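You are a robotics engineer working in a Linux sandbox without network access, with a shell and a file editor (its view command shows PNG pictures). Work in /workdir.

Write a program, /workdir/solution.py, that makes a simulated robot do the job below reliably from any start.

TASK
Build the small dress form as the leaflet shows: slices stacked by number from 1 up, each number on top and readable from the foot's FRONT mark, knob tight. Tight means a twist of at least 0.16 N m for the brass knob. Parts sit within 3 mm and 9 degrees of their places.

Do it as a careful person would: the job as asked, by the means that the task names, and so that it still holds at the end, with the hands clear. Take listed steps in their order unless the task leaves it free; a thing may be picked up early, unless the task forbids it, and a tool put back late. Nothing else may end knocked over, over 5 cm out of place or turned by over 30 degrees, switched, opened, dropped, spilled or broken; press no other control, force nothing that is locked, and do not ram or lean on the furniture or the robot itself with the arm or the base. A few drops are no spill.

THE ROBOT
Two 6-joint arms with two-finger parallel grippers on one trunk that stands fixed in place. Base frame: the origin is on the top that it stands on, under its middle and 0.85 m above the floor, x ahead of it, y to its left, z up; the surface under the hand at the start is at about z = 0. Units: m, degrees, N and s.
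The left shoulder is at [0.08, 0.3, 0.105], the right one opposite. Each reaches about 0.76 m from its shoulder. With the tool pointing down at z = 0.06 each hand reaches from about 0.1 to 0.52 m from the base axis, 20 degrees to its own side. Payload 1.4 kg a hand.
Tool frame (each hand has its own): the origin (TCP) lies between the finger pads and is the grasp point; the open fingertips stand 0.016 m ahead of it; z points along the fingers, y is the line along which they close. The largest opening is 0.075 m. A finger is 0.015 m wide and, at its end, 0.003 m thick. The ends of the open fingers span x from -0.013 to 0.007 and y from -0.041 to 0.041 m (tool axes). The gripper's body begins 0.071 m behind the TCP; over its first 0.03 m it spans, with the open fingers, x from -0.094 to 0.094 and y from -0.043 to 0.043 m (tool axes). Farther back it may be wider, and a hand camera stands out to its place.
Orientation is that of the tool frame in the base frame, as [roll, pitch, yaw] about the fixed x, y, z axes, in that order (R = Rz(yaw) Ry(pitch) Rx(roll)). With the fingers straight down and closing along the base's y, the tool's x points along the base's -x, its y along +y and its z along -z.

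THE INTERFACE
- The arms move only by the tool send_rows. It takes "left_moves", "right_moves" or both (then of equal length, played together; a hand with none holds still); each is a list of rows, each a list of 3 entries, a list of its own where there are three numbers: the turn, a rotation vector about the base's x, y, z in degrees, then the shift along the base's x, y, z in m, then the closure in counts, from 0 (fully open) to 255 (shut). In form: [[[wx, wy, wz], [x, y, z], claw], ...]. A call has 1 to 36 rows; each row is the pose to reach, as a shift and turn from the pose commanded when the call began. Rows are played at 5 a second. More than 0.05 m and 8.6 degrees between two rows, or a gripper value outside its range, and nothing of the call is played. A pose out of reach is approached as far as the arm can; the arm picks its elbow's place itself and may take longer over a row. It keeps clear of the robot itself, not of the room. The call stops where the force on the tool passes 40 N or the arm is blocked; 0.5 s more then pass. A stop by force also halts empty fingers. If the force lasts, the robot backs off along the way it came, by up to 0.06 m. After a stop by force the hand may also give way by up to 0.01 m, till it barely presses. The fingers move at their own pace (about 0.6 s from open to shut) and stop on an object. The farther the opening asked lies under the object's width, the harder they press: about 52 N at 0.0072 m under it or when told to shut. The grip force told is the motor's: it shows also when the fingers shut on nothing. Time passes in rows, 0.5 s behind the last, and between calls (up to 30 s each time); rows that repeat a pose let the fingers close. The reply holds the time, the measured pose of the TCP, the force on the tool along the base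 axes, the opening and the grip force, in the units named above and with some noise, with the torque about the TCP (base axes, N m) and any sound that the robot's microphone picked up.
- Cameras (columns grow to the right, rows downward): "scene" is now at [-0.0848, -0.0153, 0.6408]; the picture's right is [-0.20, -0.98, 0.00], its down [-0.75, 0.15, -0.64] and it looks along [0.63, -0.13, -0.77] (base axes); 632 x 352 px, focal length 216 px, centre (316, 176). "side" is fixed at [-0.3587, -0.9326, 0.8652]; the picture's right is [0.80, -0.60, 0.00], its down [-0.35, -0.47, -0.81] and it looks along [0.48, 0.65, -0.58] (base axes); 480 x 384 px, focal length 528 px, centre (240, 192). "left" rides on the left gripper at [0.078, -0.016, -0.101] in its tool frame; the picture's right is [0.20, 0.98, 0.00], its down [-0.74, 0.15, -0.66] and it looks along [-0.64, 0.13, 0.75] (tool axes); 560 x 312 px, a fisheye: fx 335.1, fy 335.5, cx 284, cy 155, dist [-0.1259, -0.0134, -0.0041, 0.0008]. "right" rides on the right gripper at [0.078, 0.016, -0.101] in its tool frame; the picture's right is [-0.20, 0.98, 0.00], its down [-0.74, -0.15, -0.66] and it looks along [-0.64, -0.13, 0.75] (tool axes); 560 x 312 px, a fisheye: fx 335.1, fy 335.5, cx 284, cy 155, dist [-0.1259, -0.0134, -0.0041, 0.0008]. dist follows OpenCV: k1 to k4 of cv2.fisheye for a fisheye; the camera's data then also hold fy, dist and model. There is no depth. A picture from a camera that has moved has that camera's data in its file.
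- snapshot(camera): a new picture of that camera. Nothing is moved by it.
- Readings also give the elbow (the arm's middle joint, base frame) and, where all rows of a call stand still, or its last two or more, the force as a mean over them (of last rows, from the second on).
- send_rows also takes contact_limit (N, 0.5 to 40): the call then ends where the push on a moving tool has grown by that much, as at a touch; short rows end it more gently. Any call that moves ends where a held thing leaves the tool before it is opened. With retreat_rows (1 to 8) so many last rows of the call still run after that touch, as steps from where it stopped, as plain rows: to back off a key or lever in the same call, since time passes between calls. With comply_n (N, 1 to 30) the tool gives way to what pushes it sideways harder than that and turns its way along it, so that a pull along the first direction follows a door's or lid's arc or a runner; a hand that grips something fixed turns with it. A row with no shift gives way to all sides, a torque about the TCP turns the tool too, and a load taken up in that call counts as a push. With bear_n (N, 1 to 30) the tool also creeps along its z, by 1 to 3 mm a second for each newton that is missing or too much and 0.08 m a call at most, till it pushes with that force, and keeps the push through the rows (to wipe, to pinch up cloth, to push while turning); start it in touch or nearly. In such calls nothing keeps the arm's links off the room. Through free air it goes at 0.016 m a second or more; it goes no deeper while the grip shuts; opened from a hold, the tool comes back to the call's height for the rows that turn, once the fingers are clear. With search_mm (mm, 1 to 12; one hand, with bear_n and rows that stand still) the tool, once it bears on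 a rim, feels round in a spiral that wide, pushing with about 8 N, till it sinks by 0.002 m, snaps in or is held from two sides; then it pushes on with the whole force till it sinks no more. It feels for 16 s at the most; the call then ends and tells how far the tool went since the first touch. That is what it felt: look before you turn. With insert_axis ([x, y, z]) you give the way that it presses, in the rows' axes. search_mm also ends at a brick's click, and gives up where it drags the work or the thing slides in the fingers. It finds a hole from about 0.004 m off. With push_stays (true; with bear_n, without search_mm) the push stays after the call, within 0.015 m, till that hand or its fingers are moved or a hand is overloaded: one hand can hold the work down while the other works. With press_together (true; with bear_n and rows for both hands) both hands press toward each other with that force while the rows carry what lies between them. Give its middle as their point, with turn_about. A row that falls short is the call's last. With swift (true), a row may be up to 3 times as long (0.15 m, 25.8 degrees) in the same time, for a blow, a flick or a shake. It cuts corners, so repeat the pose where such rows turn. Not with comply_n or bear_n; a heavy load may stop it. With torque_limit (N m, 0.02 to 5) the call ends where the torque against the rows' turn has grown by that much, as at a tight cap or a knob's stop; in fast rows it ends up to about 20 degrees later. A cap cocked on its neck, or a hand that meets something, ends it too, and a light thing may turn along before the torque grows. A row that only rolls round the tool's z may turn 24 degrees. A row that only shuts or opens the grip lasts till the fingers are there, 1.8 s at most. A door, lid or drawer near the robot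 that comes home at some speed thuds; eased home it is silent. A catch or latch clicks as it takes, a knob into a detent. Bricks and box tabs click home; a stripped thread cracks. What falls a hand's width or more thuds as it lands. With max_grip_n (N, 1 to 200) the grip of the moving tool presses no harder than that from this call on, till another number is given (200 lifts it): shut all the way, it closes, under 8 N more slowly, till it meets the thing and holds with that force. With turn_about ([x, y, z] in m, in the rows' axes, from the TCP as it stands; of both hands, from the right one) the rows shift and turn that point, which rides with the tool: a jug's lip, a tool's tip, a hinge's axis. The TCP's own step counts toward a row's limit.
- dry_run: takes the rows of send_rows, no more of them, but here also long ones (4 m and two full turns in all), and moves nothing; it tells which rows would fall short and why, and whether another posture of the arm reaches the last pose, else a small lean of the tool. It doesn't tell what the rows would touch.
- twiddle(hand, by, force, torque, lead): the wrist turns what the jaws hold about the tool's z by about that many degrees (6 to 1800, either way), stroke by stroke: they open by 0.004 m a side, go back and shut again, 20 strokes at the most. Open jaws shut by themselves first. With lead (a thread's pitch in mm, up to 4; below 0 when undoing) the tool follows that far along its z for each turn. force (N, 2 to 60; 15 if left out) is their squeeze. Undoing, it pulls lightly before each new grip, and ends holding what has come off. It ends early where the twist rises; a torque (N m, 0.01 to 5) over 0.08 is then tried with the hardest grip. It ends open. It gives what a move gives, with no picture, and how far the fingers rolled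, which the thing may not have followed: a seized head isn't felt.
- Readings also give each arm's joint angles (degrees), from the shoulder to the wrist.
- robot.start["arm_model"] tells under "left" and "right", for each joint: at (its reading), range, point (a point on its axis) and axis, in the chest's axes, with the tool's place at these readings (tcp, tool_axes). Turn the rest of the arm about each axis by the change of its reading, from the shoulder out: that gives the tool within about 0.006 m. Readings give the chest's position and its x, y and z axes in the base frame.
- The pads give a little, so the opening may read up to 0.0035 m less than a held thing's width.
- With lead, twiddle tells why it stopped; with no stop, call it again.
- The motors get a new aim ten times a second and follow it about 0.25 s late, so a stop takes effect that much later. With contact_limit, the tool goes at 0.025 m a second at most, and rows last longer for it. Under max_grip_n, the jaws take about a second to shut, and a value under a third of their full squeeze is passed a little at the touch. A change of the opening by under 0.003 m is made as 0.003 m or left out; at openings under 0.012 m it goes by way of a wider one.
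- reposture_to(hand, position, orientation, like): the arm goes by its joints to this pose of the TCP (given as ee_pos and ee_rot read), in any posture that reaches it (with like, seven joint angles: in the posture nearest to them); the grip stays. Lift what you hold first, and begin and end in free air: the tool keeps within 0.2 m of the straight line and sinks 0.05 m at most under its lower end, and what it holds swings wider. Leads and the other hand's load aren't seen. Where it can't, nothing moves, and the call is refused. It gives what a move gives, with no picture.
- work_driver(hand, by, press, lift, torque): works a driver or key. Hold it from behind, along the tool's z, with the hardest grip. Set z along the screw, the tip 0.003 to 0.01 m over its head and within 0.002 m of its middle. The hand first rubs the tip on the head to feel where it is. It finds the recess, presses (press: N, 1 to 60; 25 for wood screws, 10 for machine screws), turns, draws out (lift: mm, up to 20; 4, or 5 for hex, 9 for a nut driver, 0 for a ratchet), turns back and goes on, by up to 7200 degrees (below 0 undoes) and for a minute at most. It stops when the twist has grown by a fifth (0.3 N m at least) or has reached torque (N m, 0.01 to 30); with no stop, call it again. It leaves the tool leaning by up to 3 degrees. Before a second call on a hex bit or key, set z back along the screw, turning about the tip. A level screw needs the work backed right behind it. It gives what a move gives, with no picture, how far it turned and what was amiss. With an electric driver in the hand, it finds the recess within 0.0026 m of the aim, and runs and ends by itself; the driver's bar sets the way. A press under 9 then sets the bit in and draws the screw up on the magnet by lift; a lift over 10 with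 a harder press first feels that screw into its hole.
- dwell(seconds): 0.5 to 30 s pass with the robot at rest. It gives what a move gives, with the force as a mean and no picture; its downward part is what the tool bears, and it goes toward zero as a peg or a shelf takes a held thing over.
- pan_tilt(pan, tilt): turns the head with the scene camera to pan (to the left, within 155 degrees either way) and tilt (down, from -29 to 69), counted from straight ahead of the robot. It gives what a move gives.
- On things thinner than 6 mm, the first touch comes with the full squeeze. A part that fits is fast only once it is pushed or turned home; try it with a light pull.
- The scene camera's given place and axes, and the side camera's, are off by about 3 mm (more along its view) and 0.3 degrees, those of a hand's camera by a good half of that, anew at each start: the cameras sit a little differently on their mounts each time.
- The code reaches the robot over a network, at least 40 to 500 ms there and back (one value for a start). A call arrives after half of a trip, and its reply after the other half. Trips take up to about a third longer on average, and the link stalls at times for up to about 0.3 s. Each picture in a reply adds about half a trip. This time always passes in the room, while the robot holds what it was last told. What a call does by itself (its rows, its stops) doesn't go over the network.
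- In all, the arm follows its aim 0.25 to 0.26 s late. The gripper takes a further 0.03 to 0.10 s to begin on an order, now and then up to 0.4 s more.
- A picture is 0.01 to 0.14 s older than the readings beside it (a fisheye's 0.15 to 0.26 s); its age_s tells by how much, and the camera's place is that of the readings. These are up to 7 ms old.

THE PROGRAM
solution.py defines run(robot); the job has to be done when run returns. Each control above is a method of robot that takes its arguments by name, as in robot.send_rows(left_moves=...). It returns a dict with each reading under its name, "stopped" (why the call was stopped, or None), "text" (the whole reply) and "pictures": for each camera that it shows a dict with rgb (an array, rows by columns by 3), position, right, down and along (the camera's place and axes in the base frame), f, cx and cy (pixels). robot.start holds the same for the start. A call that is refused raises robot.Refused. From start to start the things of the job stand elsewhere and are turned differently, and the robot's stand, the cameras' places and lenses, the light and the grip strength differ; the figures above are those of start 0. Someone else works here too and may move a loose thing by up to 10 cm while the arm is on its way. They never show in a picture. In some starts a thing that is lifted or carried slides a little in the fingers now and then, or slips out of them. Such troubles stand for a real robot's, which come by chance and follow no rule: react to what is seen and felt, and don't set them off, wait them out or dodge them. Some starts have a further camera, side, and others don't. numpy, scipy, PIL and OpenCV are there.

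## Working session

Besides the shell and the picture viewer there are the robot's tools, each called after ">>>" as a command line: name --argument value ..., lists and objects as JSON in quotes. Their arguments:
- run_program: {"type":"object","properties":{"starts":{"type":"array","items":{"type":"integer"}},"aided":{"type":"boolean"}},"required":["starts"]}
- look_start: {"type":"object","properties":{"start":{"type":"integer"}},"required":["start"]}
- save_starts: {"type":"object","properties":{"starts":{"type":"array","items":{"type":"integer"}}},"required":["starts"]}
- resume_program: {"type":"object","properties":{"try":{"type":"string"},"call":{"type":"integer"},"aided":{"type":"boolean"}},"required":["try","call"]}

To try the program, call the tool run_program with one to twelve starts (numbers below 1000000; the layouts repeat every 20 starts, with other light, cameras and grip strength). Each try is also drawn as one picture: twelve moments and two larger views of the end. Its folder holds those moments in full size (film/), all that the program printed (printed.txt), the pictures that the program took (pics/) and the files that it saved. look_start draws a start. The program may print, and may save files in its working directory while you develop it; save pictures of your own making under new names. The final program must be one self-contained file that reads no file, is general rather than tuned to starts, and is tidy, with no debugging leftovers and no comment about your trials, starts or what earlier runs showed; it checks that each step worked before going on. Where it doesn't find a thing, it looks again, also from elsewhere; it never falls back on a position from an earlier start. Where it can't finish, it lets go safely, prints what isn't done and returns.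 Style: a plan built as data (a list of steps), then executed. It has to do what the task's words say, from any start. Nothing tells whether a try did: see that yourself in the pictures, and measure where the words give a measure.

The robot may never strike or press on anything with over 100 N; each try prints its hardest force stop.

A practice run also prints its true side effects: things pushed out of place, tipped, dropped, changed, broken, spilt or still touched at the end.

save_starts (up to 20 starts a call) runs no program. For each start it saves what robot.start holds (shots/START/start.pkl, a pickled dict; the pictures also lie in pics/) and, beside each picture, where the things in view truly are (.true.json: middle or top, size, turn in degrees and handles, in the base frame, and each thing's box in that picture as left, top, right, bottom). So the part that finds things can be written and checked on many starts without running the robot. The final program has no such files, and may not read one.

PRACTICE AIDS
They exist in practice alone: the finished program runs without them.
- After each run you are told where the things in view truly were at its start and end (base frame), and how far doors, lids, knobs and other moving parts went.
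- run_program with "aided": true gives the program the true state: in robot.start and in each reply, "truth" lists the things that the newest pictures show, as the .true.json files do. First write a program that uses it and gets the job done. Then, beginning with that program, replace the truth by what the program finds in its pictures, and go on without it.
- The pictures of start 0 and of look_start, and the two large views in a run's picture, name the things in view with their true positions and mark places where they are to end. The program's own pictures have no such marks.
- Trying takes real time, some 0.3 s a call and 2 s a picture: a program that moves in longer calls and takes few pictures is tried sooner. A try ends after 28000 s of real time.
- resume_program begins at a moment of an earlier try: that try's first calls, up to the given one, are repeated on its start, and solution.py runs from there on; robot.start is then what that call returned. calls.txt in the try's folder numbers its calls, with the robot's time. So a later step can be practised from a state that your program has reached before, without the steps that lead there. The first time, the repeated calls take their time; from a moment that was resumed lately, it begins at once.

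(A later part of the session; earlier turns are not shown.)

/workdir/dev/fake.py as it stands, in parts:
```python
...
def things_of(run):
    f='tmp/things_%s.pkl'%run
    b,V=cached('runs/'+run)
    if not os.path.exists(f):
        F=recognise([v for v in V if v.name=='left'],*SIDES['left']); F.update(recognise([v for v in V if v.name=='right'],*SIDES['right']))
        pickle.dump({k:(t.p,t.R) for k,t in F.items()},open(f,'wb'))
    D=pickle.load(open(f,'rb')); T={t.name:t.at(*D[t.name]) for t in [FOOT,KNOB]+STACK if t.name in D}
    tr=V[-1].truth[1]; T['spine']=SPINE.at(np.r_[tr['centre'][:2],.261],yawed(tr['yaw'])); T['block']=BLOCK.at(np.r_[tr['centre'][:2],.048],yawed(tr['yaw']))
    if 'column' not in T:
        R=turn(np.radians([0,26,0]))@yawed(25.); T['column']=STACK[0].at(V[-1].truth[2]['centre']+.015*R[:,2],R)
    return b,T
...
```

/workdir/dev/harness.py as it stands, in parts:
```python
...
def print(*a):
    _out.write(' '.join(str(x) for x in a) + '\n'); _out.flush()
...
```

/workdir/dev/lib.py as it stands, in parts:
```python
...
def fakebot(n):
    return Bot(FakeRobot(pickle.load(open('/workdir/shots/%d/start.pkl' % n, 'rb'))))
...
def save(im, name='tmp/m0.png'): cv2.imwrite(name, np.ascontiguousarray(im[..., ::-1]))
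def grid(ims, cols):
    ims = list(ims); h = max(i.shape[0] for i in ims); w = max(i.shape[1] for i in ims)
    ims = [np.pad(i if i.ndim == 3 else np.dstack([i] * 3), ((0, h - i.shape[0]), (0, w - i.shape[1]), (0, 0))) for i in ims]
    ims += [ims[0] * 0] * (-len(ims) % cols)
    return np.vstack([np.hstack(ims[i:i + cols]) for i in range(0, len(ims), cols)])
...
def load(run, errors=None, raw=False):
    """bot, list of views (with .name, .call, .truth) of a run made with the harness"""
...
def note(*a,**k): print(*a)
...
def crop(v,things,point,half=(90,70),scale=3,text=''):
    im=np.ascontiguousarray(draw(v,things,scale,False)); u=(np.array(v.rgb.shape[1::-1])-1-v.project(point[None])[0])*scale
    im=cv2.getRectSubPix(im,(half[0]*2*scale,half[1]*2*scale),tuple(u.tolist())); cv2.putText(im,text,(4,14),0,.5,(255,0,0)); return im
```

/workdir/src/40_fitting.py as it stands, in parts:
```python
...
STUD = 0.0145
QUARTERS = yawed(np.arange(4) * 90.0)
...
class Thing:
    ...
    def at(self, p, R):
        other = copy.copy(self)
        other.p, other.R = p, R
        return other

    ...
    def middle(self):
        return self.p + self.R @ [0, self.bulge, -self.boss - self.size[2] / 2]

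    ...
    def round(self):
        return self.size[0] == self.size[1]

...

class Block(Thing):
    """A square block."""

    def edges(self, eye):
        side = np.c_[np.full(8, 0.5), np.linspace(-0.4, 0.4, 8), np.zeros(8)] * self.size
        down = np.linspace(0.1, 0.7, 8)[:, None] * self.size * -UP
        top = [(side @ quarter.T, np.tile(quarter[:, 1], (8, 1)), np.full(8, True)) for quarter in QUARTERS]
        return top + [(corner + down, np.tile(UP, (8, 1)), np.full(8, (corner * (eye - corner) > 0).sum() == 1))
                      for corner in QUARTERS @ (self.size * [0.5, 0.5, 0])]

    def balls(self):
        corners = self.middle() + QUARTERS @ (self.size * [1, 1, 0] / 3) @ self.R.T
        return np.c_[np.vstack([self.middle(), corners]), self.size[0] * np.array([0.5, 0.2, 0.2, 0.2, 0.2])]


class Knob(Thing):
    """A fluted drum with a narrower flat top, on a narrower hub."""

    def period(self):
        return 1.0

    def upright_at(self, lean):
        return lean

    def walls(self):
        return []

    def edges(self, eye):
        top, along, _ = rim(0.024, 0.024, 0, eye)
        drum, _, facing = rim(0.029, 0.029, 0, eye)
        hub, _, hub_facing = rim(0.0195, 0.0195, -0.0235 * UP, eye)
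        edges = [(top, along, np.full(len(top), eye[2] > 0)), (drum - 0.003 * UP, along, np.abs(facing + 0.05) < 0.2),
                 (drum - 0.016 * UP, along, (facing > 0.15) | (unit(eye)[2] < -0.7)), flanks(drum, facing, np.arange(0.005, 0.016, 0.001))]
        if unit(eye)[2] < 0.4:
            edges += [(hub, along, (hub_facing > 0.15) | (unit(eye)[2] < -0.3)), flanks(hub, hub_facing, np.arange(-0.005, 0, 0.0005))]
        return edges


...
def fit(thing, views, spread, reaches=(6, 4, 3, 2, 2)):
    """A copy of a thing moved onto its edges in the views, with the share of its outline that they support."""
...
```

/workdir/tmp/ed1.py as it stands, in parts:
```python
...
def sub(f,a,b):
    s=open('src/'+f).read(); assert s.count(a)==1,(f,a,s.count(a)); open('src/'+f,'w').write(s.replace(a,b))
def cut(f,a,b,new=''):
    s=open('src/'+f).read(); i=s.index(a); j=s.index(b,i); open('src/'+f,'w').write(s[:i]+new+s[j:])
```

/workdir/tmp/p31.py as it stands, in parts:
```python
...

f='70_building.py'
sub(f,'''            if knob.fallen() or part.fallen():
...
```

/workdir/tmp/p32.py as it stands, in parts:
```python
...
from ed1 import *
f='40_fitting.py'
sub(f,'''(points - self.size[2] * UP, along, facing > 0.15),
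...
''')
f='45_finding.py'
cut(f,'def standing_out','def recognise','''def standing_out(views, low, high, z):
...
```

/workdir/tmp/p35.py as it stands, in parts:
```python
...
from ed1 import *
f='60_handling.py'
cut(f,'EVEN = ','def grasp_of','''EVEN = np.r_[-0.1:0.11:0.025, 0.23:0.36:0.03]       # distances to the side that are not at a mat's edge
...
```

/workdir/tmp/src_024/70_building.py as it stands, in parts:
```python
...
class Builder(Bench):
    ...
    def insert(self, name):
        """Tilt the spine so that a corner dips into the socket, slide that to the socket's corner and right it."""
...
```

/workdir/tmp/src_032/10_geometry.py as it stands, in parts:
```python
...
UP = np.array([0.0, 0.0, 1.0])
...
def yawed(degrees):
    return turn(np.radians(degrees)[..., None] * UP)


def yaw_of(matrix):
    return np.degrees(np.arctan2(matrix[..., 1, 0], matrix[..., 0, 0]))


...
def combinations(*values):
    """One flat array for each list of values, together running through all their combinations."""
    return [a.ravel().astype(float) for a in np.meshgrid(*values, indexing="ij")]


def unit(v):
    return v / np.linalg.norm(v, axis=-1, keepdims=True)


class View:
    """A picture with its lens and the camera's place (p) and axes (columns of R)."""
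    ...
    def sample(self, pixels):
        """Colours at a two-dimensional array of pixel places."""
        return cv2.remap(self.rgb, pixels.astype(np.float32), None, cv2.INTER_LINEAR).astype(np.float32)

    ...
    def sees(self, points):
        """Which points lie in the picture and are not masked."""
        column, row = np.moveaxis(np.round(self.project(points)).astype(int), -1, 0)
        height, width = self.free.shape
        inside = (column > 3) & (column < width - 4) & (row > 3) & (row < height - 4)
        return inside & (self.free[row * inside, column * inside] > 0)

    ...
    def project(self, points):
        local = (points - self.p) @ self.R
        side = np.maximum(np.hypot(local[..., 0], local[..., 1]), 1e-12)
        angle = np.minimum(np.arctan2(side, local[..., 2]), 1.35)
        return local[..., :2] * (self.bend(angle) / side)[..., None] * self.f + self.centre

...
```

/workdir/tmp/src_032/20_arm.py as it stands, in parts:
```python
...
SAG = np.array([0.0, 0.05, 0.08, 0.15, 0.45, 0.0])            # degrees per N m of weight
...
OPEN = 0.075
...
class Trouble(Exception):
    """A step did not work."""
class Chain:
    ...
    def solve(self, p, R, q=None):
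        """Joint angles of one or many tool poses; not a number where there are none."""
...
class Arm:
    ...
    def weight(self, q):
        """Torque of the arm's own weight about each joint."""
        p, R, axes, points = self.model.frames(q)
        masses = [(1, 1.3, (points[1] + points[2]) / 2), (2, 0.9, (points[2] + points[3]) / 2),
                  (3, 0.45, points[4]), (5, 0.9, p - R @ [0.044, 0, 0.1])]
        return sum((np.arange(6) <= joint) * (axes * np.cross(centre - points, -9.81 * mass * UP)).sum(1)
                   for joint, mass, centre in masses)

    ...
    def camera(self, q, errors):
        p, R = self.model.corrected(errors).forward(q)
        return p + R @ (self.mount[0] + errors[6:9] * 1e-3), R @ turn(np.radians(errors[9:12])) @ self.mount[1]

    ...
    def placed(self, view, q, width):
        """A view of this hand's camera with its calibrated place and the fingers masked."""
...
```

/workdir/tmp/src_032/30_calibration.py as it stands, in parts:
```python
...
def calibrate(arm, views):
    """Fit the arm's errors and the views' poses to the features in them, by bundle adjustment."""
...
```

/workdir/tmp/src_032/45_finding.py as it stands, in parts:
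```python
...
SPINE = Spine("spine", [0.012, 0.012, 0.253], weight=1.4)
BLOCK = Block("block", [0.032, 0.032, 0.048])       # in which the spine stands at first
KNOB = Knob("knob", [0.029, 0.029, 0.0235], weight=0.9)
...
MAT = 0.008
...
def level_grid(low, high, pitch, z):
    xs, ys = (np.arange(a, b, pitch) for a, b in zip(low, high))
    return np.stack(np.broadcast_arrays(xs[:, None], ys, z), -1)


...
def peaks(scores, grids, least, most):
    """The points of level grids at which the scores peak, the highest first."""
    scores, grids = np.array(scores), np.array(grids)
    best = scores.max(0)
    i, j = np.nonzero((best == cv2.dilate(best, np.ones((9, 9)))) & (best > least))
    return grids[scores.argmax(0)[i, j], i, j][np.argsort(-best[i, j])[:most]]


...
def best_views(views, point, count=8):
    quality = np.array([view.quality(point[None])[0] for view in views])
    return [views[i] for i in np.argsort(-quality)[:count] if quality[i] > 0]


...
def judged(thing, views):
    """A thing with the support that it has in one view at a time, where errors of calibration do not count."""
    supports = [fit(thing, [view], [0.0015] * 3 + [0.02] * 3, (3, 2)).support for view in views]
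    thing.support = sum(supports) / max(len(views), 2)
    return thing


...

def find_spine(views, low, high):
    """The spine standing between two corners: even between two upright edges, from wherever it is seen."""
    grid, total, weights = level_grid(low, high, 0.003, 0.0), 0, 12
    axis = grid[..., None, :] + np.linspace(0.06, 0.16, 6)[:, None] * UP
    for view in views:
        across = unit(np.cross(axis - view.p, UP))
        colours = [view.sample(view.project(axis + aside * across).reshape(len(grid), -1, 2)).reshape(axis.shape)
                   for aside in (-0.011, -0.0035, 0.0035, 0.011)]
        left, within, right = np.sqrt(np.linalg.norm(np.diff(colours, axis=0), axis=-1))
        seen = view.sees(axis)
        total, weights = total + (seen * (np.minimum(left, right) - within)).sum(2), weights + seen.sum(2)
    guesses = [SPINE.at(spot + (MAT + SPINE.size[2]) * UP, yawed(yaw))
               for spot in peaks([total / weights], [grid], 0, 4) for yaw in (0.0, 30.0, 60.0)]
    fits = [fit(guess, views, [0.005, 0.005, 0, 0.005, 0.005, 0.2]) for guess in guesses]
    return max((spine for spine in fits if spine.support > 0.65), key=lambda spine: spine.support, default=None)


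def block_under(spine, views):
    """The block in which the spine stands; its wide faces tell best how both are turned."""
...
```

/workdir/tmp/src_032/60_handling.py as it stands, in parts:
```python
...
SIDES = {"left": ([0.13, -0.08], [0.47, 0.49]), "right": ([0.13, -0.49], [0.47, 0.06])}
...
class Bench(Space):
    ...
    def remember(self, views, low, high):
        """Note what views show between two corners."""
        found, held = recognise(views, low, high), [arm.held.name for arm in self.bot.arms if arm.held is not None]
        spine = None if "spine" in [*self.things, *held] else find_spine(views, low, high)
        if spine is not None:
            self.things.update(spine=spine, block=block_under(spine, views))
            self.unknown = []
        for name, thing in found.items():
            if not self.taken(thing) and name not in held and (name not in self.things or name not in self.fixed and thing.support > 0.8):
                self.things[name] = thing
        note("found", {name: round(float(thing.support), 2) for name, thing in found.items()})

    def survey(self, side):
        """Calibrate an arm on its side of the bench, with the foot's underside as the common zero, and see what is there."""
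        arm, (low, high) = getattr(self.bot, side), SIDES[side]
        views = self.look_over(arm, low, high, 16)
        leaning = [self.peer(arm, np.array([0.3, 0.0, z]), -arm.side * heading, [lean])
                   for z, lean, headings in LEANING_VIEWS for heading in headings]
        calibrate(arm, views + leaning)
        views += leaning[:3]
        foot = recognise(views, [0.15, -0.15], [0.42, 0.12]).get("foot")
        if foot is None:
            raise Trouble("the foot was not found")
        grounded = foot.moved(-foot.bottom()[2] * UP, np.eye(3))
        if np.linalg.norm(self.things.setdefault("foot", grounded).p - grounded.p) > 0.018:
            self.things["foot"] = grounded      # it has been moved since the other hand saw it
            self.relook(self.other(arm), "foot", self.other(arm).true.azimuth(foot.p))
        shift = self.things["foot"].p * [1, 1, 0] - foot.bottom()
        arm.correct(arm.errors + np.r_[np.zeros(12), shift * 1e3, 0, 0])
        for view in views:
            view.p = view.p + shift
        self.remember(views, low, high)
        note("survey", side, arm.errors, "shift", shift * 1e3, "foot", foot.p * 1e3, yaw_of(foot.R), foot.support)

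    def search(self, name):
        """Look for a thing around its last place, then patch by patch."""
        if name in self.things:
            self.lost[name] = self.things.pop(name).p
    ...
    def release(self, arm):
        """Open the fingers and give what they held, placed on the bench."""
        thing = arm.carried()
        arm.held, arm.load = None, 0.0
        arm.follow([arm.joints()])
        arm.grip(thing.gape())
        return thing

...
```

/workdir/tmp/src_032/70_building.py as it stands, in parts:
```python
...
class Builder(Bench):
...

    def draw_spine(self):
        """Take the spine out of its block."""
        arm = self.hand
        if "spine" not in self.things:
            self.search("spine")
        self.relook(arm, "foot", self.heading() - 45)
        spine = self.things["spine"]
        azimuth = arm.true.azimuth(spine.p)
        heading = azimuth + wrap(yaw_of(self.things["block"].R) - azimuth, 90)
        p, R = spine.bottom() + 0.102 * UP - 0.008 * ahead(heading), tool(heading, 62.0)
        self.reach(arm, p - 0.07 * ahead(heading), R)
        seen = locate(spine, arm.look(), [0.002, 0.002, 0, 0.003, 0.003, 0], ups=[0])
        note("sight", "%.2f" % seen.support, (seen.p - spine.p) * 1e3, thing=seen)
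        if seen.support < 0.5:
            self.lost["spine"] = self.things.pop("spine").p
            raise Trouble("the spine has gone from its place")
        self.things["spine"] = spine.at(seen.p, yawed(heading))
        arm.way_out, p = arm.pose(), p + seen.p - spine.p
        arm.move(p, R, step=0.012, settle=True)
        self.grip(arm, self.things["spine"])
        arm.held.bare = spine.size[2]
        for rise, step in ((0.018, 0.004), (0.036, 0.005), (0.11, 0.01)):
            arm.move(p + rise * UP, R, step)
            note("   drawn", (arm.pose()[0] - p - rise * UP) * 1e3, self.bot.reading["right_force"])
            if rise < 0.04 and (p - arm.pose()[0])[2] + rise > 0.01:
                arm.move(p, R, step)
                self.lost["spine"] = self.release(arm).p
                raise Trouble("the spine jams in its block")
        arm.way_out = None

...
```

```bash
cd /workdir; cat runs/032_start516/pics/148_right.json | head -c 700; echo; cat >> dev/lib.py <<'E'
def clean(run, side, first=0, last=10**9):
    """bot and views of a run without the harness; joints from the pictures' own poses"""
    b = fakebot(0); a = getattr(b, side); V = []
    for f in sorted(glob.glob('/workdir/runs/%s/pics/*_%s.png' % (run, side)), key=lambda f: int(os.path.basename(f).split('_')[0])):
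        n = int(os.path.basename(f).split('_')[0]); d = json.load(open(f[:-3] + 'json'))
        v = View(dict(d, rgb=np.array(Image.open(f).convert('RGB')))); v.n = n
        if n == 0:
            R = v.R @ a.mount[1].T; p = v.p - R @ a.mount[0]; q = a.model.solve(p, R); a.anchor = q + SAG * a.weight(q), p; continue
        if not first <= n <= last: continue
        R = v.R @ a.mount[1].T; q = a.model.solve(v.p - R @ a.mount[0], R)
        if np.isnan(q).any(): continue
        V.append(a.placed(v, q + SAG * a.weight(q), OPEN))
    return b, V
E
cat > dev/c9.py <<'E'
from lib import *
b,V=clean('032_start516','right'); print([v.n for v in V][:50])
vs=V[:28]; calibrate(b.right,vs); print(b.right.errors); vs=vs[:19]
s=find_spine(vs,*SIDES['right']); print(s.p*1e3,yaw_of(s.R),s.support); k=block_under(s,vs)
top=k.p; ims=[crop(v,[k],top,(45,40),4,str(v.n)) for v in best_views(vs,top)]
for y in range(-30,31,10):
    t=fit(BLOCK.at(top,yawed(float(y))),best_views(vs,top),[0.003, 0.003, 0.003, 0, 0, 0.2]); print(y,'%.2f %.1f'%(t.support,yaw_of(t.R)),t.p*1e3)
save(grid(ims,4))
E
python dev/c9.py
```

```text
{"position": [0.3186, -0.2339, 0.0927], "right": [0.9278, 0.3366, 0.1607], "down": [-0.2229, 0.1548, 0.9625], "along": [0.299, -0.9289, 0.2187], "f": 335.1, "cx": 284.0, "cy": 155.0, "fy": 335.5, "dist": [-0.1259, -0.0134, -0.0041, 0.0008], "model": "fisheye", "age_s": 0.196}
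[5, 7, 10, 12, 15, 17, 20, 22, 25, 27, 29, 32, 34, 37, 39, 42, 45, 47, 50, 52, 55, 57, 60, 62, 65, 67, 70, 72, 146, 148, 163, 166, 168, 170, 172, 174, 179, 181, 184, 186, 188, 190, 194, 196, 198, 200, 202, 204, 209, 211]
[-0.01 -0.09  0.1   1.37 -0.35  2.23 -2.07  0.62  3.82  0.07 -0.11 -0.01  8.17 -2.44 -4.81  0.1  -1.1 ]
[ 394.98 -430.58  261.  ] 25.515012906493325 0.8297213622291022
block 0.48 5.970649022240832 25.515012906493325
-30 0.36 -21.0 [ 398.05 -434.68   44.43]
-20 0.61 -0.8 [ 390.92 -431.64   45.61]
-10 0.61 -0.8 [ 390.93 -431.65   45.59]
0 0.57 -0.4 [ 391.15 -431.75   45.32]
10 0.49 4.3 [ 392.46 -432.2    44.58]
20 0.43 19.3 [ 397.7  -436.14   43.09]
30 0.42 19.2 [ 397.96 -436.23   43.18]
```

```bash
cd /workdir; cat >> dev/c9.py <<'E'
t=fit(BLOCK.at(top,yawed(-10.)),best_views(vs,top),[0.003, 0.003, 0.003, 0, 0, 0.2])
save(grid([crop(v,[t],top,(45,45),4,str(v.n)) for v in best_views(vs,top)],4))
E
python dev/c9.py >/dev/null
```

```text
(no output)
```

View /workdir/tmp/m0.png

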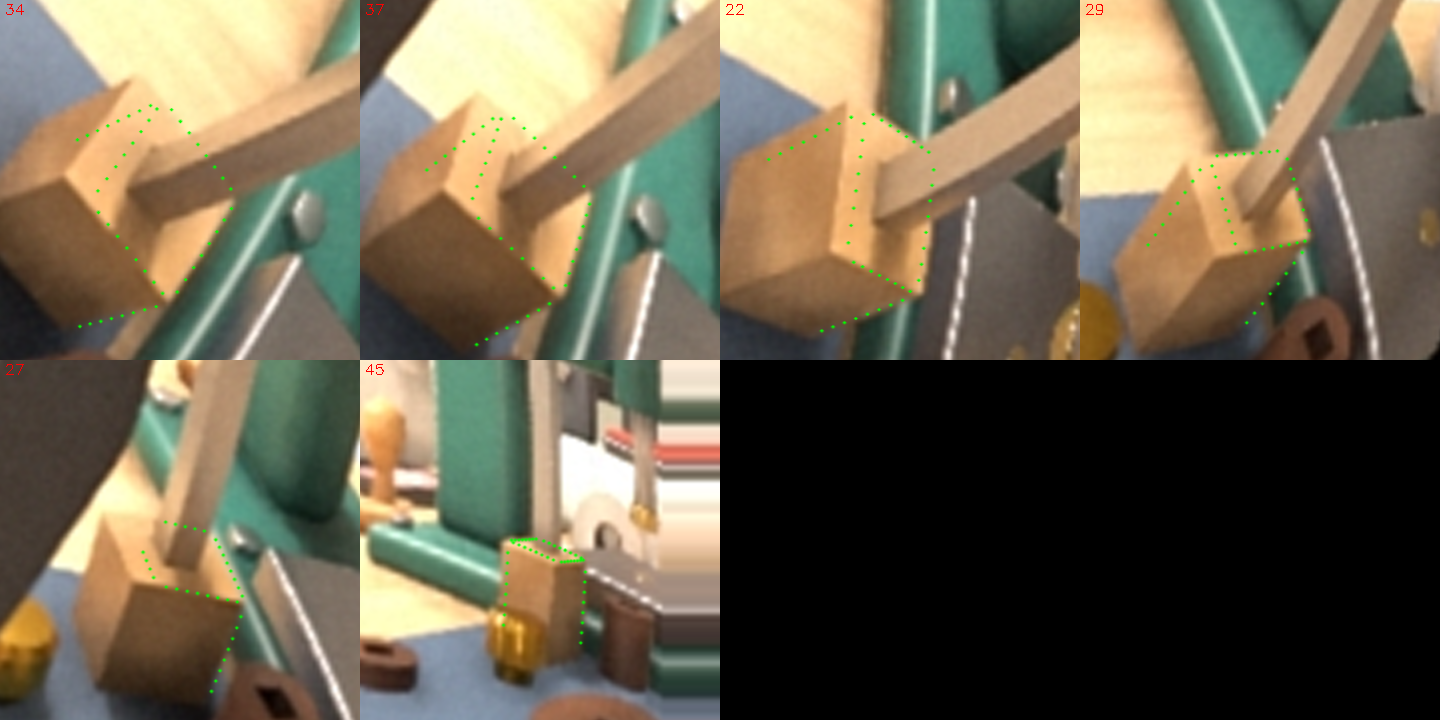

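```bash
cd /workdir; cat > dev/d1.py <<'E'
from lib import *
def survey(run):
    f='tmp/sv_%s.pkl'%run
    if not os.path.exists(f):
        b,V=clean(run,'right'); vs=V[:28]; calibrate(b.right,vs)
        pickle.dump([v.__dict__ for v in vs],open(f,'wb'))
    out=[]
    for d in pickle.load(open(f,'rb')):
        v=View.__new__(View); v.__dict__=d; out.append(v)
    return out[:19]
if __name__=='__main__':
  for run in sys.argv[1:]:
    vs=survey(run); top=np.array([.39,-.427,.048]); near=best_views(vs,top); out=[]
    for w in (.032,.035,.036,.037,.038,.039,.040,.042):
        B=Block('block',[w,w,.048])
        t=max((fit(B.at(top+[x,y,0],np.eye(3)),near,[0.005, 0.005, 0.003, 0, 0, 0.2]) for x in (-.003,.003) for y in (-.003,.003)),key=lambda t:t.support); out.append('%d:%.2f(%.0f,%.1f)'%(w*1e3,t.support,t.p[2]*1e3,yaw_of(t.R)))
    print(run,*out)
E
python dev/d1.py 032_start516 032_start503 > tmp/a.txt & python dev/d1.py 032_start507 032_start501; wait; cat tmp/a.txt
```

```text
032_start507 32:0.64(48,-2.7) 35:0.58(49,3.0) 36:0.62(48,6.3) 37:0.56(48,8.7) 38:0.58(48,0.6) 39:0.62(48,0.4) 40:0.65(47,0.3) 42:0.64(47,0.7)
032_start501 32:0.66(47,-0.1) 35:0.67(48,1.0) 36:0.67(47,2.8) 37:0.64(48,0.4) 38:0.60(48,0.2) 39:0.66(48,0.2) 40:0.64(48,0.4) 42:0.60(48,1.1)
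032_start516 32:0.62(45,0.9) 35:0.57(45,-0.2) 36:0.58(46,8.1) 37:0.60(45,1.1) 38:0.61(45,-0.8) 39:0.62(45,-2.6) 40:0.61(45,-1.3) 42:0.59(45,-0.2)
032_start503 32:0.59(47,-0.7) 35:0.65(47,1.0) 36:0.60(47,6.6) 37:0.57(46,9.2) 38:0.57(46,12.5) 39:0.61(48,-1.3) 40:0.61(47,-0.5) 42:0.57(47,-1.3)
```

```bash
cd /workdir; cat > dev/d2.py <<'E'
from d1 import *
class B2(Block):
    def edges(self, eye):
        side = np.c_[np.full(8, 0.5), np.linspace(-0.4, 0.4, 8), np.zeros(8)]
        down = np.linspace(0.1, 0.7, 8)[:, None] * self.size * -UP
        top = [(side @ quarter.T * self.size, np.tile(quarter[:, 1], (8, 1)), np.full(8, True)) for quarter in QUARTERS]
        return top + [(corner + down, np.tile(UP, (8, 1)), np.full(8, (corner * (eye - corner) > 0).sum() == 1))
                      for corner in QUARTERS @ [0.5, 0.5, 0] * self.size]
for run in sys.argv[1:]:
    vs=survey(run); top=np.array([.39,-.427,.048]); near=best_views(vs,top); out=[]
    for l in np.arange(.028,.045,.002):
      for w in np.arange(.028,.045,.002):
        B=B2('block',[l,w,.048])
        t=max((fit(B.at(top+[x,y,0],np.eye(3)),near,[0.005, 0.005, 0.003, 0, 0, 0.2]) for x,y in ((0,0),(-.003,-.003))),key=lambda t:t.support); out.append((t.support,'%.0fx%.0f:%.2f(%s,%.1f)'%(l*1e3,w*1e3,t.support,(t.p*1e3).round(),yaw_of(t.R))))
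    print(run,*[o[1] for o in sorted(out)[::-1][:3]])
E
python dev/d2.py 032_start516 032_start503 > tmp/a.txt & python dev/d2.py 032_start507 032_start501; wait; cat tmp/a.txt
```

```text
032_start507 32x40:0.82([ 390. -427.   47.],-0.0) 32x38:0.75([ 390. -426.   48.],-0.7) 32x42:0.73([ 391. -427.   47.],1.2)
032_start501 32x40:0.88([ 391. -429.   47.],-0.0) 30x40:0.80([ 390. -428.   48.],-0.4) 32x44:0.75([ 391. -431.   47.],0.3)
032_start516 32x40:0.79([ 391. -427.   46.],0.1) 34x40:0.71([ 392. -428.   45.],-0.4) 30x40:0.71([ 390. -427.   46.],-0.9)
032_start503 32x40:0.79([ 389. -428.   47.],-0.1) 32x42:0.74([ 390. -429.   46.],1.2) 32x38:0.72([ 389. -427.   47.],-0.1)
```

```bash
cd /workdir; python - <<'E'
import sys; sys.path.insert(0,'dev')
from ed1 import *
cut('40_fitting.py','class Block(Thing):','class Knob(Thing):','''class Block(Thing):
    """An oblong block."""

    def edges(self, eye):
        side = np.c_[np.full(8, 0.5), np.linspace(-0.4, 0.4, 8), np.zeros(8)]
        down = np.linspace(0.1, 0.7, 8)[:, None] * self.size * -UP
        top = [(side @ quarter.T * self.size, np.tile(quarter[:, 1], (8, 1)), np.full(8, True)) for quarter in QUARTERS]
        return top + [(corner + down, np.tile(UP, (8, 1)), np.full(8, (corner * (eye - corner) > 0).sum() == 1))
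                      for corner in QUARTERS @ [0.5, 0.5, 0] * self.size]

    def balls(self):
        corners = self.middle() + (QUARTERS @ [1, 1, 0] * self.size / 3) @ self.R.T
        return np.c_[np.vstack([self.middle(), corners]), self.size[0] * np.array([0.5, 0.2, 0.2, 0.2, 0.2])]


''')
sub('45_finding.py','[0.032, 0.032, 0.048])','[0.032, 0.040, 0.048])')
s=open('src/45_finding.py').read()
s=s[:s.index('def find_spine(')]+'''def rods(views, low, high):
    """Places between two corners where something stands that is even between two upright edges, from wherever it is seen."""
    grid, total, weights = level_grid(low, high, 0.003, 0.0), 0, 12
    axis = grid[..., None, :] + np.linspace(0.06, 0.16, 6)[:, None] * UP
    for view in views:
        across = unit(np.cross(axis - view.p, UP))
        colours = [view.sample(view.project(axis + aside * across).reshape(len(grid), -1, 2)).reshape(axis.shape)
                   for aside in (-0.011, -0.0035, 0.0035, 0.011)]
        left, within, right = np.sqrt(np.linalg.norm(np.diff(colours, axis=0), axis=-1))
        seen = view.sees(axis)
        total, weights = total + (seen * (np.minimum(left, right) - within)).sum(2), weights + seen.sum(2)
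    return peaks([total / weights], [grid], 0, 4)


def find_spine(views, low, high):
    """The spine and its block, by name, if they stand between two corners. The block's wide faces tell how both are turned."""
    best, least = {}, 1.3
    for place in rods(views, low, high):
        top = place + BLOCK.size[2] * UP
        near = best_views(views, top, 5)
        fits = [fit(BLOCK.at(top, yawed(yaw)), near, [0.005, 0.005, 0.003, 0, 0, 0.2], (9, 6, 4, 3, 2, 2))
                for yaw in np.arange(0, 180, 15.0)]
        block = max((judged(guess, near) for guess in fits), key=lambda guess: guess.support)
        spine = judged(SPINE.at(np.r_[block.p[:2], MAT + SPINE.size[2]], block.R), near)
        note("block", "%.2f %.2f" % (block.support, spine.support), block.p * 1e3, "%.1f" % yaw_of(block.R), len(near))
        if block.support + spine.support > least:
            best, least = {"spine": spine, "block": block}, block.support + spine.support
    return best
'''
open('src/45_finding.py','w').write(s)
sub('60_handling.py','''        spine = None if "spine" in [*self.things, *held] else find_spine(views, low, high)
        if spine is not None:
            self.things.update(spine=spine, block=block_under(spine, views))
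            self.unknown = []
''','''        if "spine" not in [*self.things, *held]:
            self.things.update(find_spine(views, low, high))
            self.unknown = [] if "spine" in self.things else self.unknown
''')
sub('70_building.py','''    def draw_spine(self):''','''    def lose_spine(self, p):
        """Keep well clear of where the spine stood until it has been seen again."""
        self.lost["spine"], self.unknown = p, [[p[0], p[1], 0.04, p[2] + STUD]]

    def draw_spine(self):''')
sub('70_building.py','''            self.lost["spine"] = self.things.pop("spine").p
''','''            self.lose_spine(self.things.pop("spine").p)
''')
sub('70_building.py','''                self.lost["spine"] = self.release(arm).p
''','''                self.lose_spine(self.release(arm).p)
''')
E
cat > dev/d3.py <<'E'
from d1 import *
import lib,time
for run in sys.argv[1:]:
    run=os.path.basename(run); vs=survey(run); out=[]; lib.note=lambda *a: out.append('%s %s %s %s'%(a[1],a[2].round(),a[3],a[4])); t=time.process_time()
    f=find_spine(vs,*SIDES['right']); print(run,bool(f),' | '.join(out),'cpu %.0f'%(time.process_time()-t),flush=True)
E
python dev/d3.py runs/032_start* runs/029_start20* runs/029_start21[12] > tmp/a.txt 2>&1 & python dev/d3.py runs/031_start* runs/029_start21[689] runs/030_start316 > tmp/b.txt 2>&1; wait; cat tmp/a.txt tmp/b.txt | cut -c1-230
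```

```text
032_start501 True 0.86 0.68 [ 391. -429.   47.] 180.0 5 | 0.54 0.57 [ 479. -479.   33.] 46.5 3 | 0.56 0.54 [ 438. -494.   32.] 23.9 3 | 0.48 0.65 [ 445. -481.   33.] 91.0 3 cpu 1
032_start503 True 0.84 0.65 [ 389. -428.   47.] -0.1 5 | 0.65 0.62 [ 400. -444.   50.] 172.2 5 | 0.50 0.22 [ 423. -472.   37.] 77.4 5 | 0.27 0.15 [ 190. -267.   52.] -3.1 5 cpu 2
032_start507 True 0.85 0.85 [ 390. -427.   47.] -0.2 5 | 0.46 0.49 [ 366. -431.   50.] 20.8 5 | 0.54 0.31 [ 428. -455.   37.] 169.0 5 | 0.51 0.45 [ 452. -486.   30.] 145.7 4 cpu 2
032_start516 True 0.62 0.95 [ 395. -432.   46.] 89.4 5 | 0.46 0.37 [ 471. -483.   29.] 18.0 5 | 0.58 0.60 [ 408. -458.   43.] 149.7 5 | 0.48 0.59 [ 381. -413.   49.] 62.5 5 cpu 2
029_start200 True 0.92 0.77 [ 389. -426.   48.] -0.0 5 | 0.59 0.42 [ 479. -480.   39.] 138.8 5 | 0.33 0.23 [ 194. -356.   37.] 172.5 5 | 0.40 0.13 [ 164. -321.   44.] 0.8 5 cpu 2
029_start202 True 0.84 0.85 [ 390. -427.   49.] 0.4 5 | 0.00 0.00 [ 157. -463.   48.] 0.0 0 | 0.55 0.30 [ 412. -465.   45.] 143.3 5 | 0.35 0.27 [ 162. -446.   47.] 89.9 1 cpu 1
029_start203 True 0.88 0.90 [ 388. -426.   49.] 178.2 5 | 0.53 0.46 [ 400. -443.   54.] 70.5 5 | 0.62 0.21 [ 177. -488.   55.] 73.3 2 | 0.41 0.18 [166.  30.  52.] 176.4 5 cpu 2
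029_start204 True 0.87 0.91 [ 391. -427.   47.] 179.9 5 | 0.45 0.39 [ 429. -485.   41.] 47.1 5 | 0.39 0.26 [ 201. -413.   50.] 31.6 5 | 0.38 0.23 [ 473. -247.   52.] 94.2 5 cpu 2
029_start205 True 0.85 0.70 [ 389. -428.   44.] -0.8 5 | 0.37 0.27 [ 179. -401.   45.] 177.3 4 | 0.23 0.17 [139. -14.  46.] 90.9 3 | 0.36 0.28 [447. -33.  44.] 89.2 5 cpu 2
029_start207 True 0.91 0.91 [ 391. -427.   48.] 0.7 5 | 0.45 0.12 [ 170. -401.   53.] 60.1 5 | 0.33 0.10 [256.  10.  46.] 168.3 5 | 0.37 0.28 [ 172. -375.   55.] 21.2 5 cpu 2
029_start209 False 0.56 0.69 [ 399. -421.   51.] 104.5 5 | 0.39 0.46 [ 389. -404.   36.] 59.1 5 | 0.40 0.14 [ 206. -392.   54.] 19.5 5 | 0.45 0.19 [ 468. -454.   29.] 81.4 5 cpu 2
029_start211 True 0.86 0.77 [ 388. -426.   49.] 179.5 5 | 0.14 0.12 [ 356. -216.   48.] 51.1 5 | 0.39 0.13 [ 471. -434.   45.] 90.8 5 | 0.46 0.64 [ 436. -493.   35.] 45.8 5 cpu 2
029_start212 True 0.93 0.75 [ 389. -427.   48.] -0.5 5 | 0.48 0.64 [ 491. -486.   34.] -17.4 5 | 0.30 0.25 [ 201. -409.   54.] -9.0 5 | 0.33 0.46 [ 431. -428.   48.] 56.8 5 cpu 2
031_start401 True 0.91 0.86 [ 390. -427.   46.] 0.2 5 | 0.47 0.14 [ 460. -466.   35.] 156.9 5 | 0.52 0.46 [ 379. -426.   48.] 3.3 5 | 0.28 0.34 [ 379. -403.   49.] 0.7 5 cpu 2
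031_start402 True 0.91 0.69 [ 390. -426.   48.] -0.2 5 | 0.28 0.18 [152. -15.  49.] 88.6 5 | 0.45 0.18 [130.  12.  40.] 90.9 4 | 0.42 0.29 [162.  43.  47.] 91.2 4 cpu 2
031_start405 True 0.89 0.50 [ 389. -428.   49.] 0.2 5 | 0.45 0.48 [ 436. -455.   51.] 73.2 5 | 0.33 0.20 [ 172. -441.   49.] 74.9 3 | 0.50 0.31 [ 412. -446.   48.] 71.9 5 cpu 2
031_start406 True 0.88 0.90 [ 388. -427.   48.] -1.7 5 | 0.60 0.43 [130.  17.  51.] 85.8 3 | 0.52 0.35 [ 465. -425.   51.] -177.0 5 | 0.51 0.55 [ 442. -489.   39.] 28.0 5 cpu 1
031_start408 True 0.89 0.93 [ 390. -427.   48.] -179.7 5 | 0.41 0.06 [ 202. -414.   53.] 25.1 5 | 0.37 0.27 [ 191. -444.   53.] 5.3 2 | 0.28 0.54 [ 170. -434.   54.] 155.8 2 cpu 1
031_start409 True 0.89 0.72 [ 399. -420.   49.] 3.0 5 | 0.31 0.12 [ 181. -366.   48.] 95.6 5 | 0.42 0.38 [ 374. -374.   56.] 40.5 5 | 0.41 0.28 [ 258. -486.   54.] -0.1 4 cpu 2
031_start410 True 0.89 0.93 [ 389. -427.   48.] -0.6 5 | 0.47 0.24 [ 195. -331.   48.] 88.5 5 | 0.40 0.31 [ 433. -488.   40.] 0.6 5 | 0.17 0.09 [ 406. -160.   47.] 88.8 5 cpu 2
031_start412 True 0.94 0.72 [ 390. -425.   49.] 0.1 5 | 0.59 0.30 [ 417. -474.   53.] 35.5 5 | 0.46 0.23 [188.  45.  48.] 116.3 3 | 0.44 0.49 [ 358. -400.   50.] 178.7 5 cpu 2
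031_start414 True 0.89 0.85 [ 390. -429.   46.] -0.3 5 | 0.36 0.06 [ 188. -447.   53.] 156.0 4 | 0.33 0.23 [ 186. -400.   43.] 6.5 5 | 0.52 0.40 [ 415. -469.   40.] 76.8 5 cpu 2
031_start415 True 0.90 0.70 [ 390. -428.   48.] -1.3 5 | 0.53 0.22 [ 181. -452.   45.] 130.6 2 | 0.37 0.20 [ 203. -382.   48.] 157.3 5 | 0.29 0.29 [167. -68.  48.] 124.8 5 cpu 2
031_start417 True 0.87 0.94 [ 387. -427.   51.] -0.5 5 | 0.23 0.00 [ 136. -439.   43.] 65.1 1 | 0.48 0.35 [ 427. -485.   45.] 114.5 5 | 0.27 0.28 [ 157. -118.   58.] 67.2 3 cpu 2
031_start419 True 0.68 0.69 [ 388. -425.   52.] 97.3 5 | 0.40 0.35 [ 365. -413.   48.] 170.1 5 | 0.29 0.18 [ 188. -151.   42.] 3.9 5 | 0.41 0.23 [ 481. -492.   38.] 57.5 5 cpu 2
029_start216 True 0.54 0.60 [ 421. -478.   40.] 83.0 5 | 0.89 0.68 [ 389. -427.   48.] 179.8 5 | 0.51 0.40 [ 372. -432.   52.] 50.1 5 | 0.25 0.08 [ 176. -103.   52.] 87.1 5 cpu 2
029_start218 True 0.86 0.88 [ 389. -427.   48.] 1.3 5 | 0.28 0.26 [260.  34.  53.] 0.7 5 | 0.28 0.18 [241.  19.  49.] 0.9 5 | 0.66 0.18 [ 345. -445.   49.] 56.0 4 cpu 2
029_start219 True 0.88 0.95 [ 389. -426.   45.] -0.2 5 | 0.45 0.44 [ 427. -434.   50.] 42.8 5 | 0.40 0.20 [ 192. -324.   47.] -0.2 4 | 0.34 0.19 [ 175. -464.   46.] 154.7 2 cpu 1
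030_start316 True 0.88 0.95 [ 389. -428.   46.] -0.0 5 | 0.45 0.39 [ 457. -489.   32.] 90.2 5 | 0.45 0.26 [ 187. -453.   50.] 158.9 5 | 0.38 0.31 [ 199. -410.   55.] 88.4 5 cpu 2
```

```bash
cd /workdir; python - <<'E'
s=open('src/45_finding.py').read()
s=s[:s.index('def find_spine(')]+'''def find_spine(views, low, high):
    """The spine and its block, by name, if they stand between two corners. The block's wide faces tell how both are turned."""
    for place in rods(views, low, high):
        top = place + BLOCK.size[2] * UP
        near = best_views(views, top, 5)
        fits = [fit(BLOCK.at(top + [x, y, 0], yawed(yaw)), near, [0.005, 0.005, 0.003, 0, 0, 0.2], (7, 4, 3, 2))
                for x, y, yaw in zip(*combinations(*[(0, -0.006, 0.006)] * 2, np.arange(0, 180, 20)))]
        fits.sort(key=lambda guess: -guess.support)
        block = max((judged(guess, near) for guess in fits[:10]), key=lambda guess: guess.support)
        spine = judged(SPINE.at(np.r_[block.p[:2], MAT + SPINE.size[2]], block.R), near)
        note("block", "%.2f %.2f" % (block.support, spine.support), block.p * 1e3, "%.1f" % yaw_of(block.R), len(near))
        if block.support > 0.73 and spine.support > 0.35:
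            return {"spine": spine, "block": block}
    return {}
'''
open('src/45_finding.py','w').write(s)
E
python dev/d3.py runs/032_start* runs/029_start20* runs/029_start21[12] > tmp/a.txt 2>&1 & python dev/d3.py runs/031_start* runs/029_start21[689] runs/030_start316 > tmp/b.txt 2>&1; wait; cat tmp/a.txt tmp/b.txt | cut -c1-200
cat > dev/d4.py <<'E'
from d1 import *
import lib
b,V=clean('032_start516','right'); calibrate(b.right,V[:28]); e=b.right.errors
vs=[v for v in V if 163<=v.n<=174]
for v in vs: v.p,v.R=b.right.camera(v.joints,e)
for n in (6,4,3):
  print(n,find_spine(vs[:n],np.array([.26,-.54]),np.array([.52,-.3])).keys())
E
python dev/d4.py
```

```text
032_start501 True 0.86 0.68 [ 391. -429.   47.] 0.1 5 cpu 2
032_start503 True 0.84 0.65 [ 389. -428.   47.] -0.1 5 cpu 2
032_start507 True 0.85 0.85 [ 390. -427.   47.] 179.8 5 cpu 1
032_start516 True 0.89 0.96 [ 390. -427.   46.] -179.8 5 cpu 1
029_start200 True 0.93 0.77 [ 389. -426.   48.] 0.1 5 cpu 1
029_start202 True 0.83 0.86 [ 390. -427.   49.] -179.8 5 cpu 1
029_start203 True 0.88 0.89 [ 388. -426.   49.] -1.5 5 cpu 2
029_start204 True 0.88 0.91 [ 391. -427.   47.] 179.8 5 cpu 1
029_start205 True 0.85 0.70 [ 389. -428.   44.] -0.8 5 cpu 1
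029_start207 True 0.91 0.91 [ 391. -427.   47.] 0.6 5 cpu 1
029_start209 True 0.85 0.73 [ 399. -421.   47.] 2.3 5 cpu 1
029_start211 True 0.86 0.77 [ 388. -426.   49.] -0.4 5 cpu 1
029_start212 True 0.93 0.74 [ 389. -427.   48.] -0.2 5 cpu 1
031_start401 True 0.91 0.87 [ 390. -427.   46.] -179.8 5 cpu 2
031_start402 True 0.90 0.69 [ 390. -426.   48.] -0.2 5 cpu 2
031_start405 True 0.90 0.50 [ 389. -428.   49.] -179.9 5 cpu 2
031_start406 True 0.87 0.90 [ 388. -427.   48.] 178.2 5 cpu 2
031_start408 True 0.89 0.93 [ 390. -427.   48.] -179.7 5 cpu 2
031_start409 True 0.89 0.72 [ 399. -420.   49.] 3.0 5 cpu 2
031_start410 True 0.89 0.93 [ 389. -427.   48.] -0.6 5 cpu 2
031_start412 True 0.95 0.73 [ 391. -425.   49.] 0.6 5 cpu 2
031_start414 True 0.89 0.85 [ 390. -429.   46.] 179.6 5 cpu 1
031_start415 True 0.90 0.70 [ 390. -428.   48.] -1.2 5 cpu 2
031_start417 True 0.87 0.94 [ 387. -427.   51.] 179.4 5 cpu 1
031_start419 True 0.91 0.72 [ 387. -426.   46.] -0.5 5 cpu 1
029_start216 True 0.61 0.63 [ 412. -467.   41.] 143.3 5 | 0.88 0.68 [ 389. -427.   48.] 179.8 5 cpu 2
029_start218 True 0.87 0.88 [ 389. -427.   48.] -178.9 5 cpu 1
029_start219 True 0.88 0.95 [ 389. -426.   45.] 179.7 5 cpu 2
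030_start316 True 0.88 0.94 [ 389. -428.   46.] 179.9 5 cpu 1
block 0.51 0.50 [ 402.31 -413.19   47.64] 10.4 3
block 0.43 0.41 [ 444.84 -474.63   44.12] 89.3 3
block 0.34 0.07 [ 392.29 -303.89   50.95] 7.2 3
block 0.64 0.25 [ 398.62 -451.08   48.18] 99.4 2
6 dict_keys([])
block 0.47 0.20 [ 393.32 -414.86   51.91] 37.5 2
block 0.53 0.51 [ 438.17 -471.15   48.27] 89.9 2
block 0.40 0.10 [ 387.26 -297.26   52.53] 96.9 2
block 0.32 0.18 [ 329.53 -429.01   51.38] 59.6 4
4 dict_keys([])
block 0.47 0.20 [ 393.32 -414.86   51.91] 37.5 2
block 0.00 0.00 [ 443. -489.   48.] 0.0 0
block 0.32 0.07 [ 387.81 -303.83   59.12] 98.5 1
block 0.00 0.00 [ 437. -456.   48.] 0.0 0
3 dict_keys([])
```

```bash
cd /workdir; python - <<'E'
import sys; sys.path.insert(0,'dev')
from ed1 import *
sub('60_handling.py','''        if "spine" not in [*self.things, *held]:
            self.things.update(find_spine(views, low, high))
            self.unknown = [] if "spine" in self.things else self.unknown
''','')
sub('60_handling.py','''        self.remember(views, low, high)
        note("survey"''','''        self.remember(views, low, high)
        if "spine" not in self.things:
            self.things.update(find_spine(views, low, high))
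        if "spine" in self.things:
            self.unknown = []
        note("survey"''')
sub('70_building.py','''        if "spine" not in self.things:
            self.search("spine")
''','''        if "spine" not in self.things:
            self.survey(arm.name)
        if "spine" not in self.things:
            raise Trouble("the spine was not found")
''')
sub('70_building.py','''        self.lost["spine"], self.unknown = p, [[p[0], p[1], 0.04, p[2] + STUD]]
''','''        self.unknown = [[p[0], p[1], 0.04, p[2] + STUD]]
''')
E
sed -n '/def remember/,/def search/p' src/60_handling.py; sed -i "s/T\['block'\]=BLOCK.at(np.r_\[tr\['centre'\]\[:2\],.048\],yawed(tr\['yaw'\]))/T['block']=BLOCK.at(np.r_[tr['centre'][:2],.048],yawed(tr['yaw']+90.))/" dev/fake.py; grep -c "yaw'\]+90" dev/fake.py
(Q=1 python dev/fake.py 017_start107 017_start111 > tmp/f1.txt 2>&1 & Q=1 python dev/fake.py 017_start116 017_start118 > tmp/f2.txt 2>&1; wait); cat tmp/f1.txt tmp/f2.txt | cut -c1-170 | grep -v "steady\|strokes\|^foot"
python - <<'E'
from PIL import Image
im=Image.new('RGB',(1280,3*380))
for i,s in enumerate((503,507,501)):
    a=Image.open('/workdir/runs/032_start%d/film.png'%s); im.paste(a.crop((0,a.size[1]-390,1280,a.size[1]-10)),(0,380*i))
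im.save('/workdir/tmp/m0.png')
E
```

```text
    def remember(self, views, low, high):
        """Note what views show between two corners."""
        found, held = recognise(views, low, high), [arm.held.name for arm in self.bot.arms if arm.held is not None]
        for name, thing in found.items():
            if not self.taken(thing) and name not in held and (name not in self.things or name not in self.fixed and thing.support > 0.8):
                self.things[name] = thing
        note("found", {name: round(float(thing.support), 2) for name, thing in found.items()})

    def survey(self, side):
        """Calibrate an arm on its side of the bench, with the foot's underside as the common zero, and see what is there."""
        arm, (low, high) = getattr(self.bot, side), SIDES[side]
        views = self.look_over(arm, low, high, 16)
        leaning = [self.peer(arm, np.array([0.3, 0.0, z]), -arm.side * heading, [lean])
                   for z, lean, headings in LEANING_VIEWS for heading in headings]
        calibrate(arm, views + leaning)
        views += leaning[:3]
        foot = recognise(views, [0.15, -0.15], [0.42, 0.12]).get("foot")
        if foot is None:
            raise Trouble("the foot was not found")
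        grounded = foot.moved(-foot.bottom()[2] * UP, np.eye(3))
        if np.linalg.norm(self.things.setdefault("foot", grounded).p - grounded.p) > 0.018:
            self.things["foot"] = grounded      # it has been moved since the other hand saw it
            self.relook(self.other(arm), "foot", self.other(arm).true.azimuth(foot.p))
        shift = self.things["foot"].p * [1, 1, 0] - foot.bottom()
        arm.correct(arm.errors + np.r_[np.zeros(12), shift * 1e3, 0, 0])
        for view in views:
            view.p = view.p + shift
        self.remember(views, low, high)
        if "spine" not in self.things:
            self.things.update(find_spine(views, low, high))
        if "spine" in self.things:
            self.unknown = []
        note("survey", side, arm.errors, "shift", shift * 1e3, "foot", foot.p * 1e3, yaw_of(foot.R), foot.support)

    def search(self, name):
1
017_start107
    pull out column plain -4.4 [-6.7, 6.6, -29.4, 6.6] -66.27724878182715
    carry slice 2 right merit -4.8 heading -90 lean 33 roll 0 to yaw 48
  cpu 75.67673587799072 sim 2403.6
017_start111
    pull out neck plain -2.5 [-6.8, 5.8, -27.7, -5.7] -91.70925705950981
  cpu 68.1721556186676 sim 2332.0
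017_start116
    pull out column plain 0.0 [-31.2, 8.0, -41.0, -1.5] -77.8153822607465
    carry slice 2 right merit -5.3 heading -90 lean 33 roll -0 to yaw 61
    carry slice 2 left merit -1.0 heading -119 lean 15 roll 0 to yaw -149
    carry slice 5 right merit -9.5 heading 0 lean -28 roll 0 to yaw -29
    carry slice 5 right merit 0.2 heading -29 lean -0 roll 0 to yaw -44
    carry slice 12 left merit 0.2 heading -20 lean -15 roll 1 to yaw -119
    carry neck right merit -2.2 heading -108 lean -17 roll -3 to yaw -74
  cpu 86.7673397064209 sim 2606.4
017_start118
    carry slice 10 left merit -1.0 heading 2 lean 15 roll -0 to yaw -148
  cpu 71.99908542633057 sim 2325.0
```

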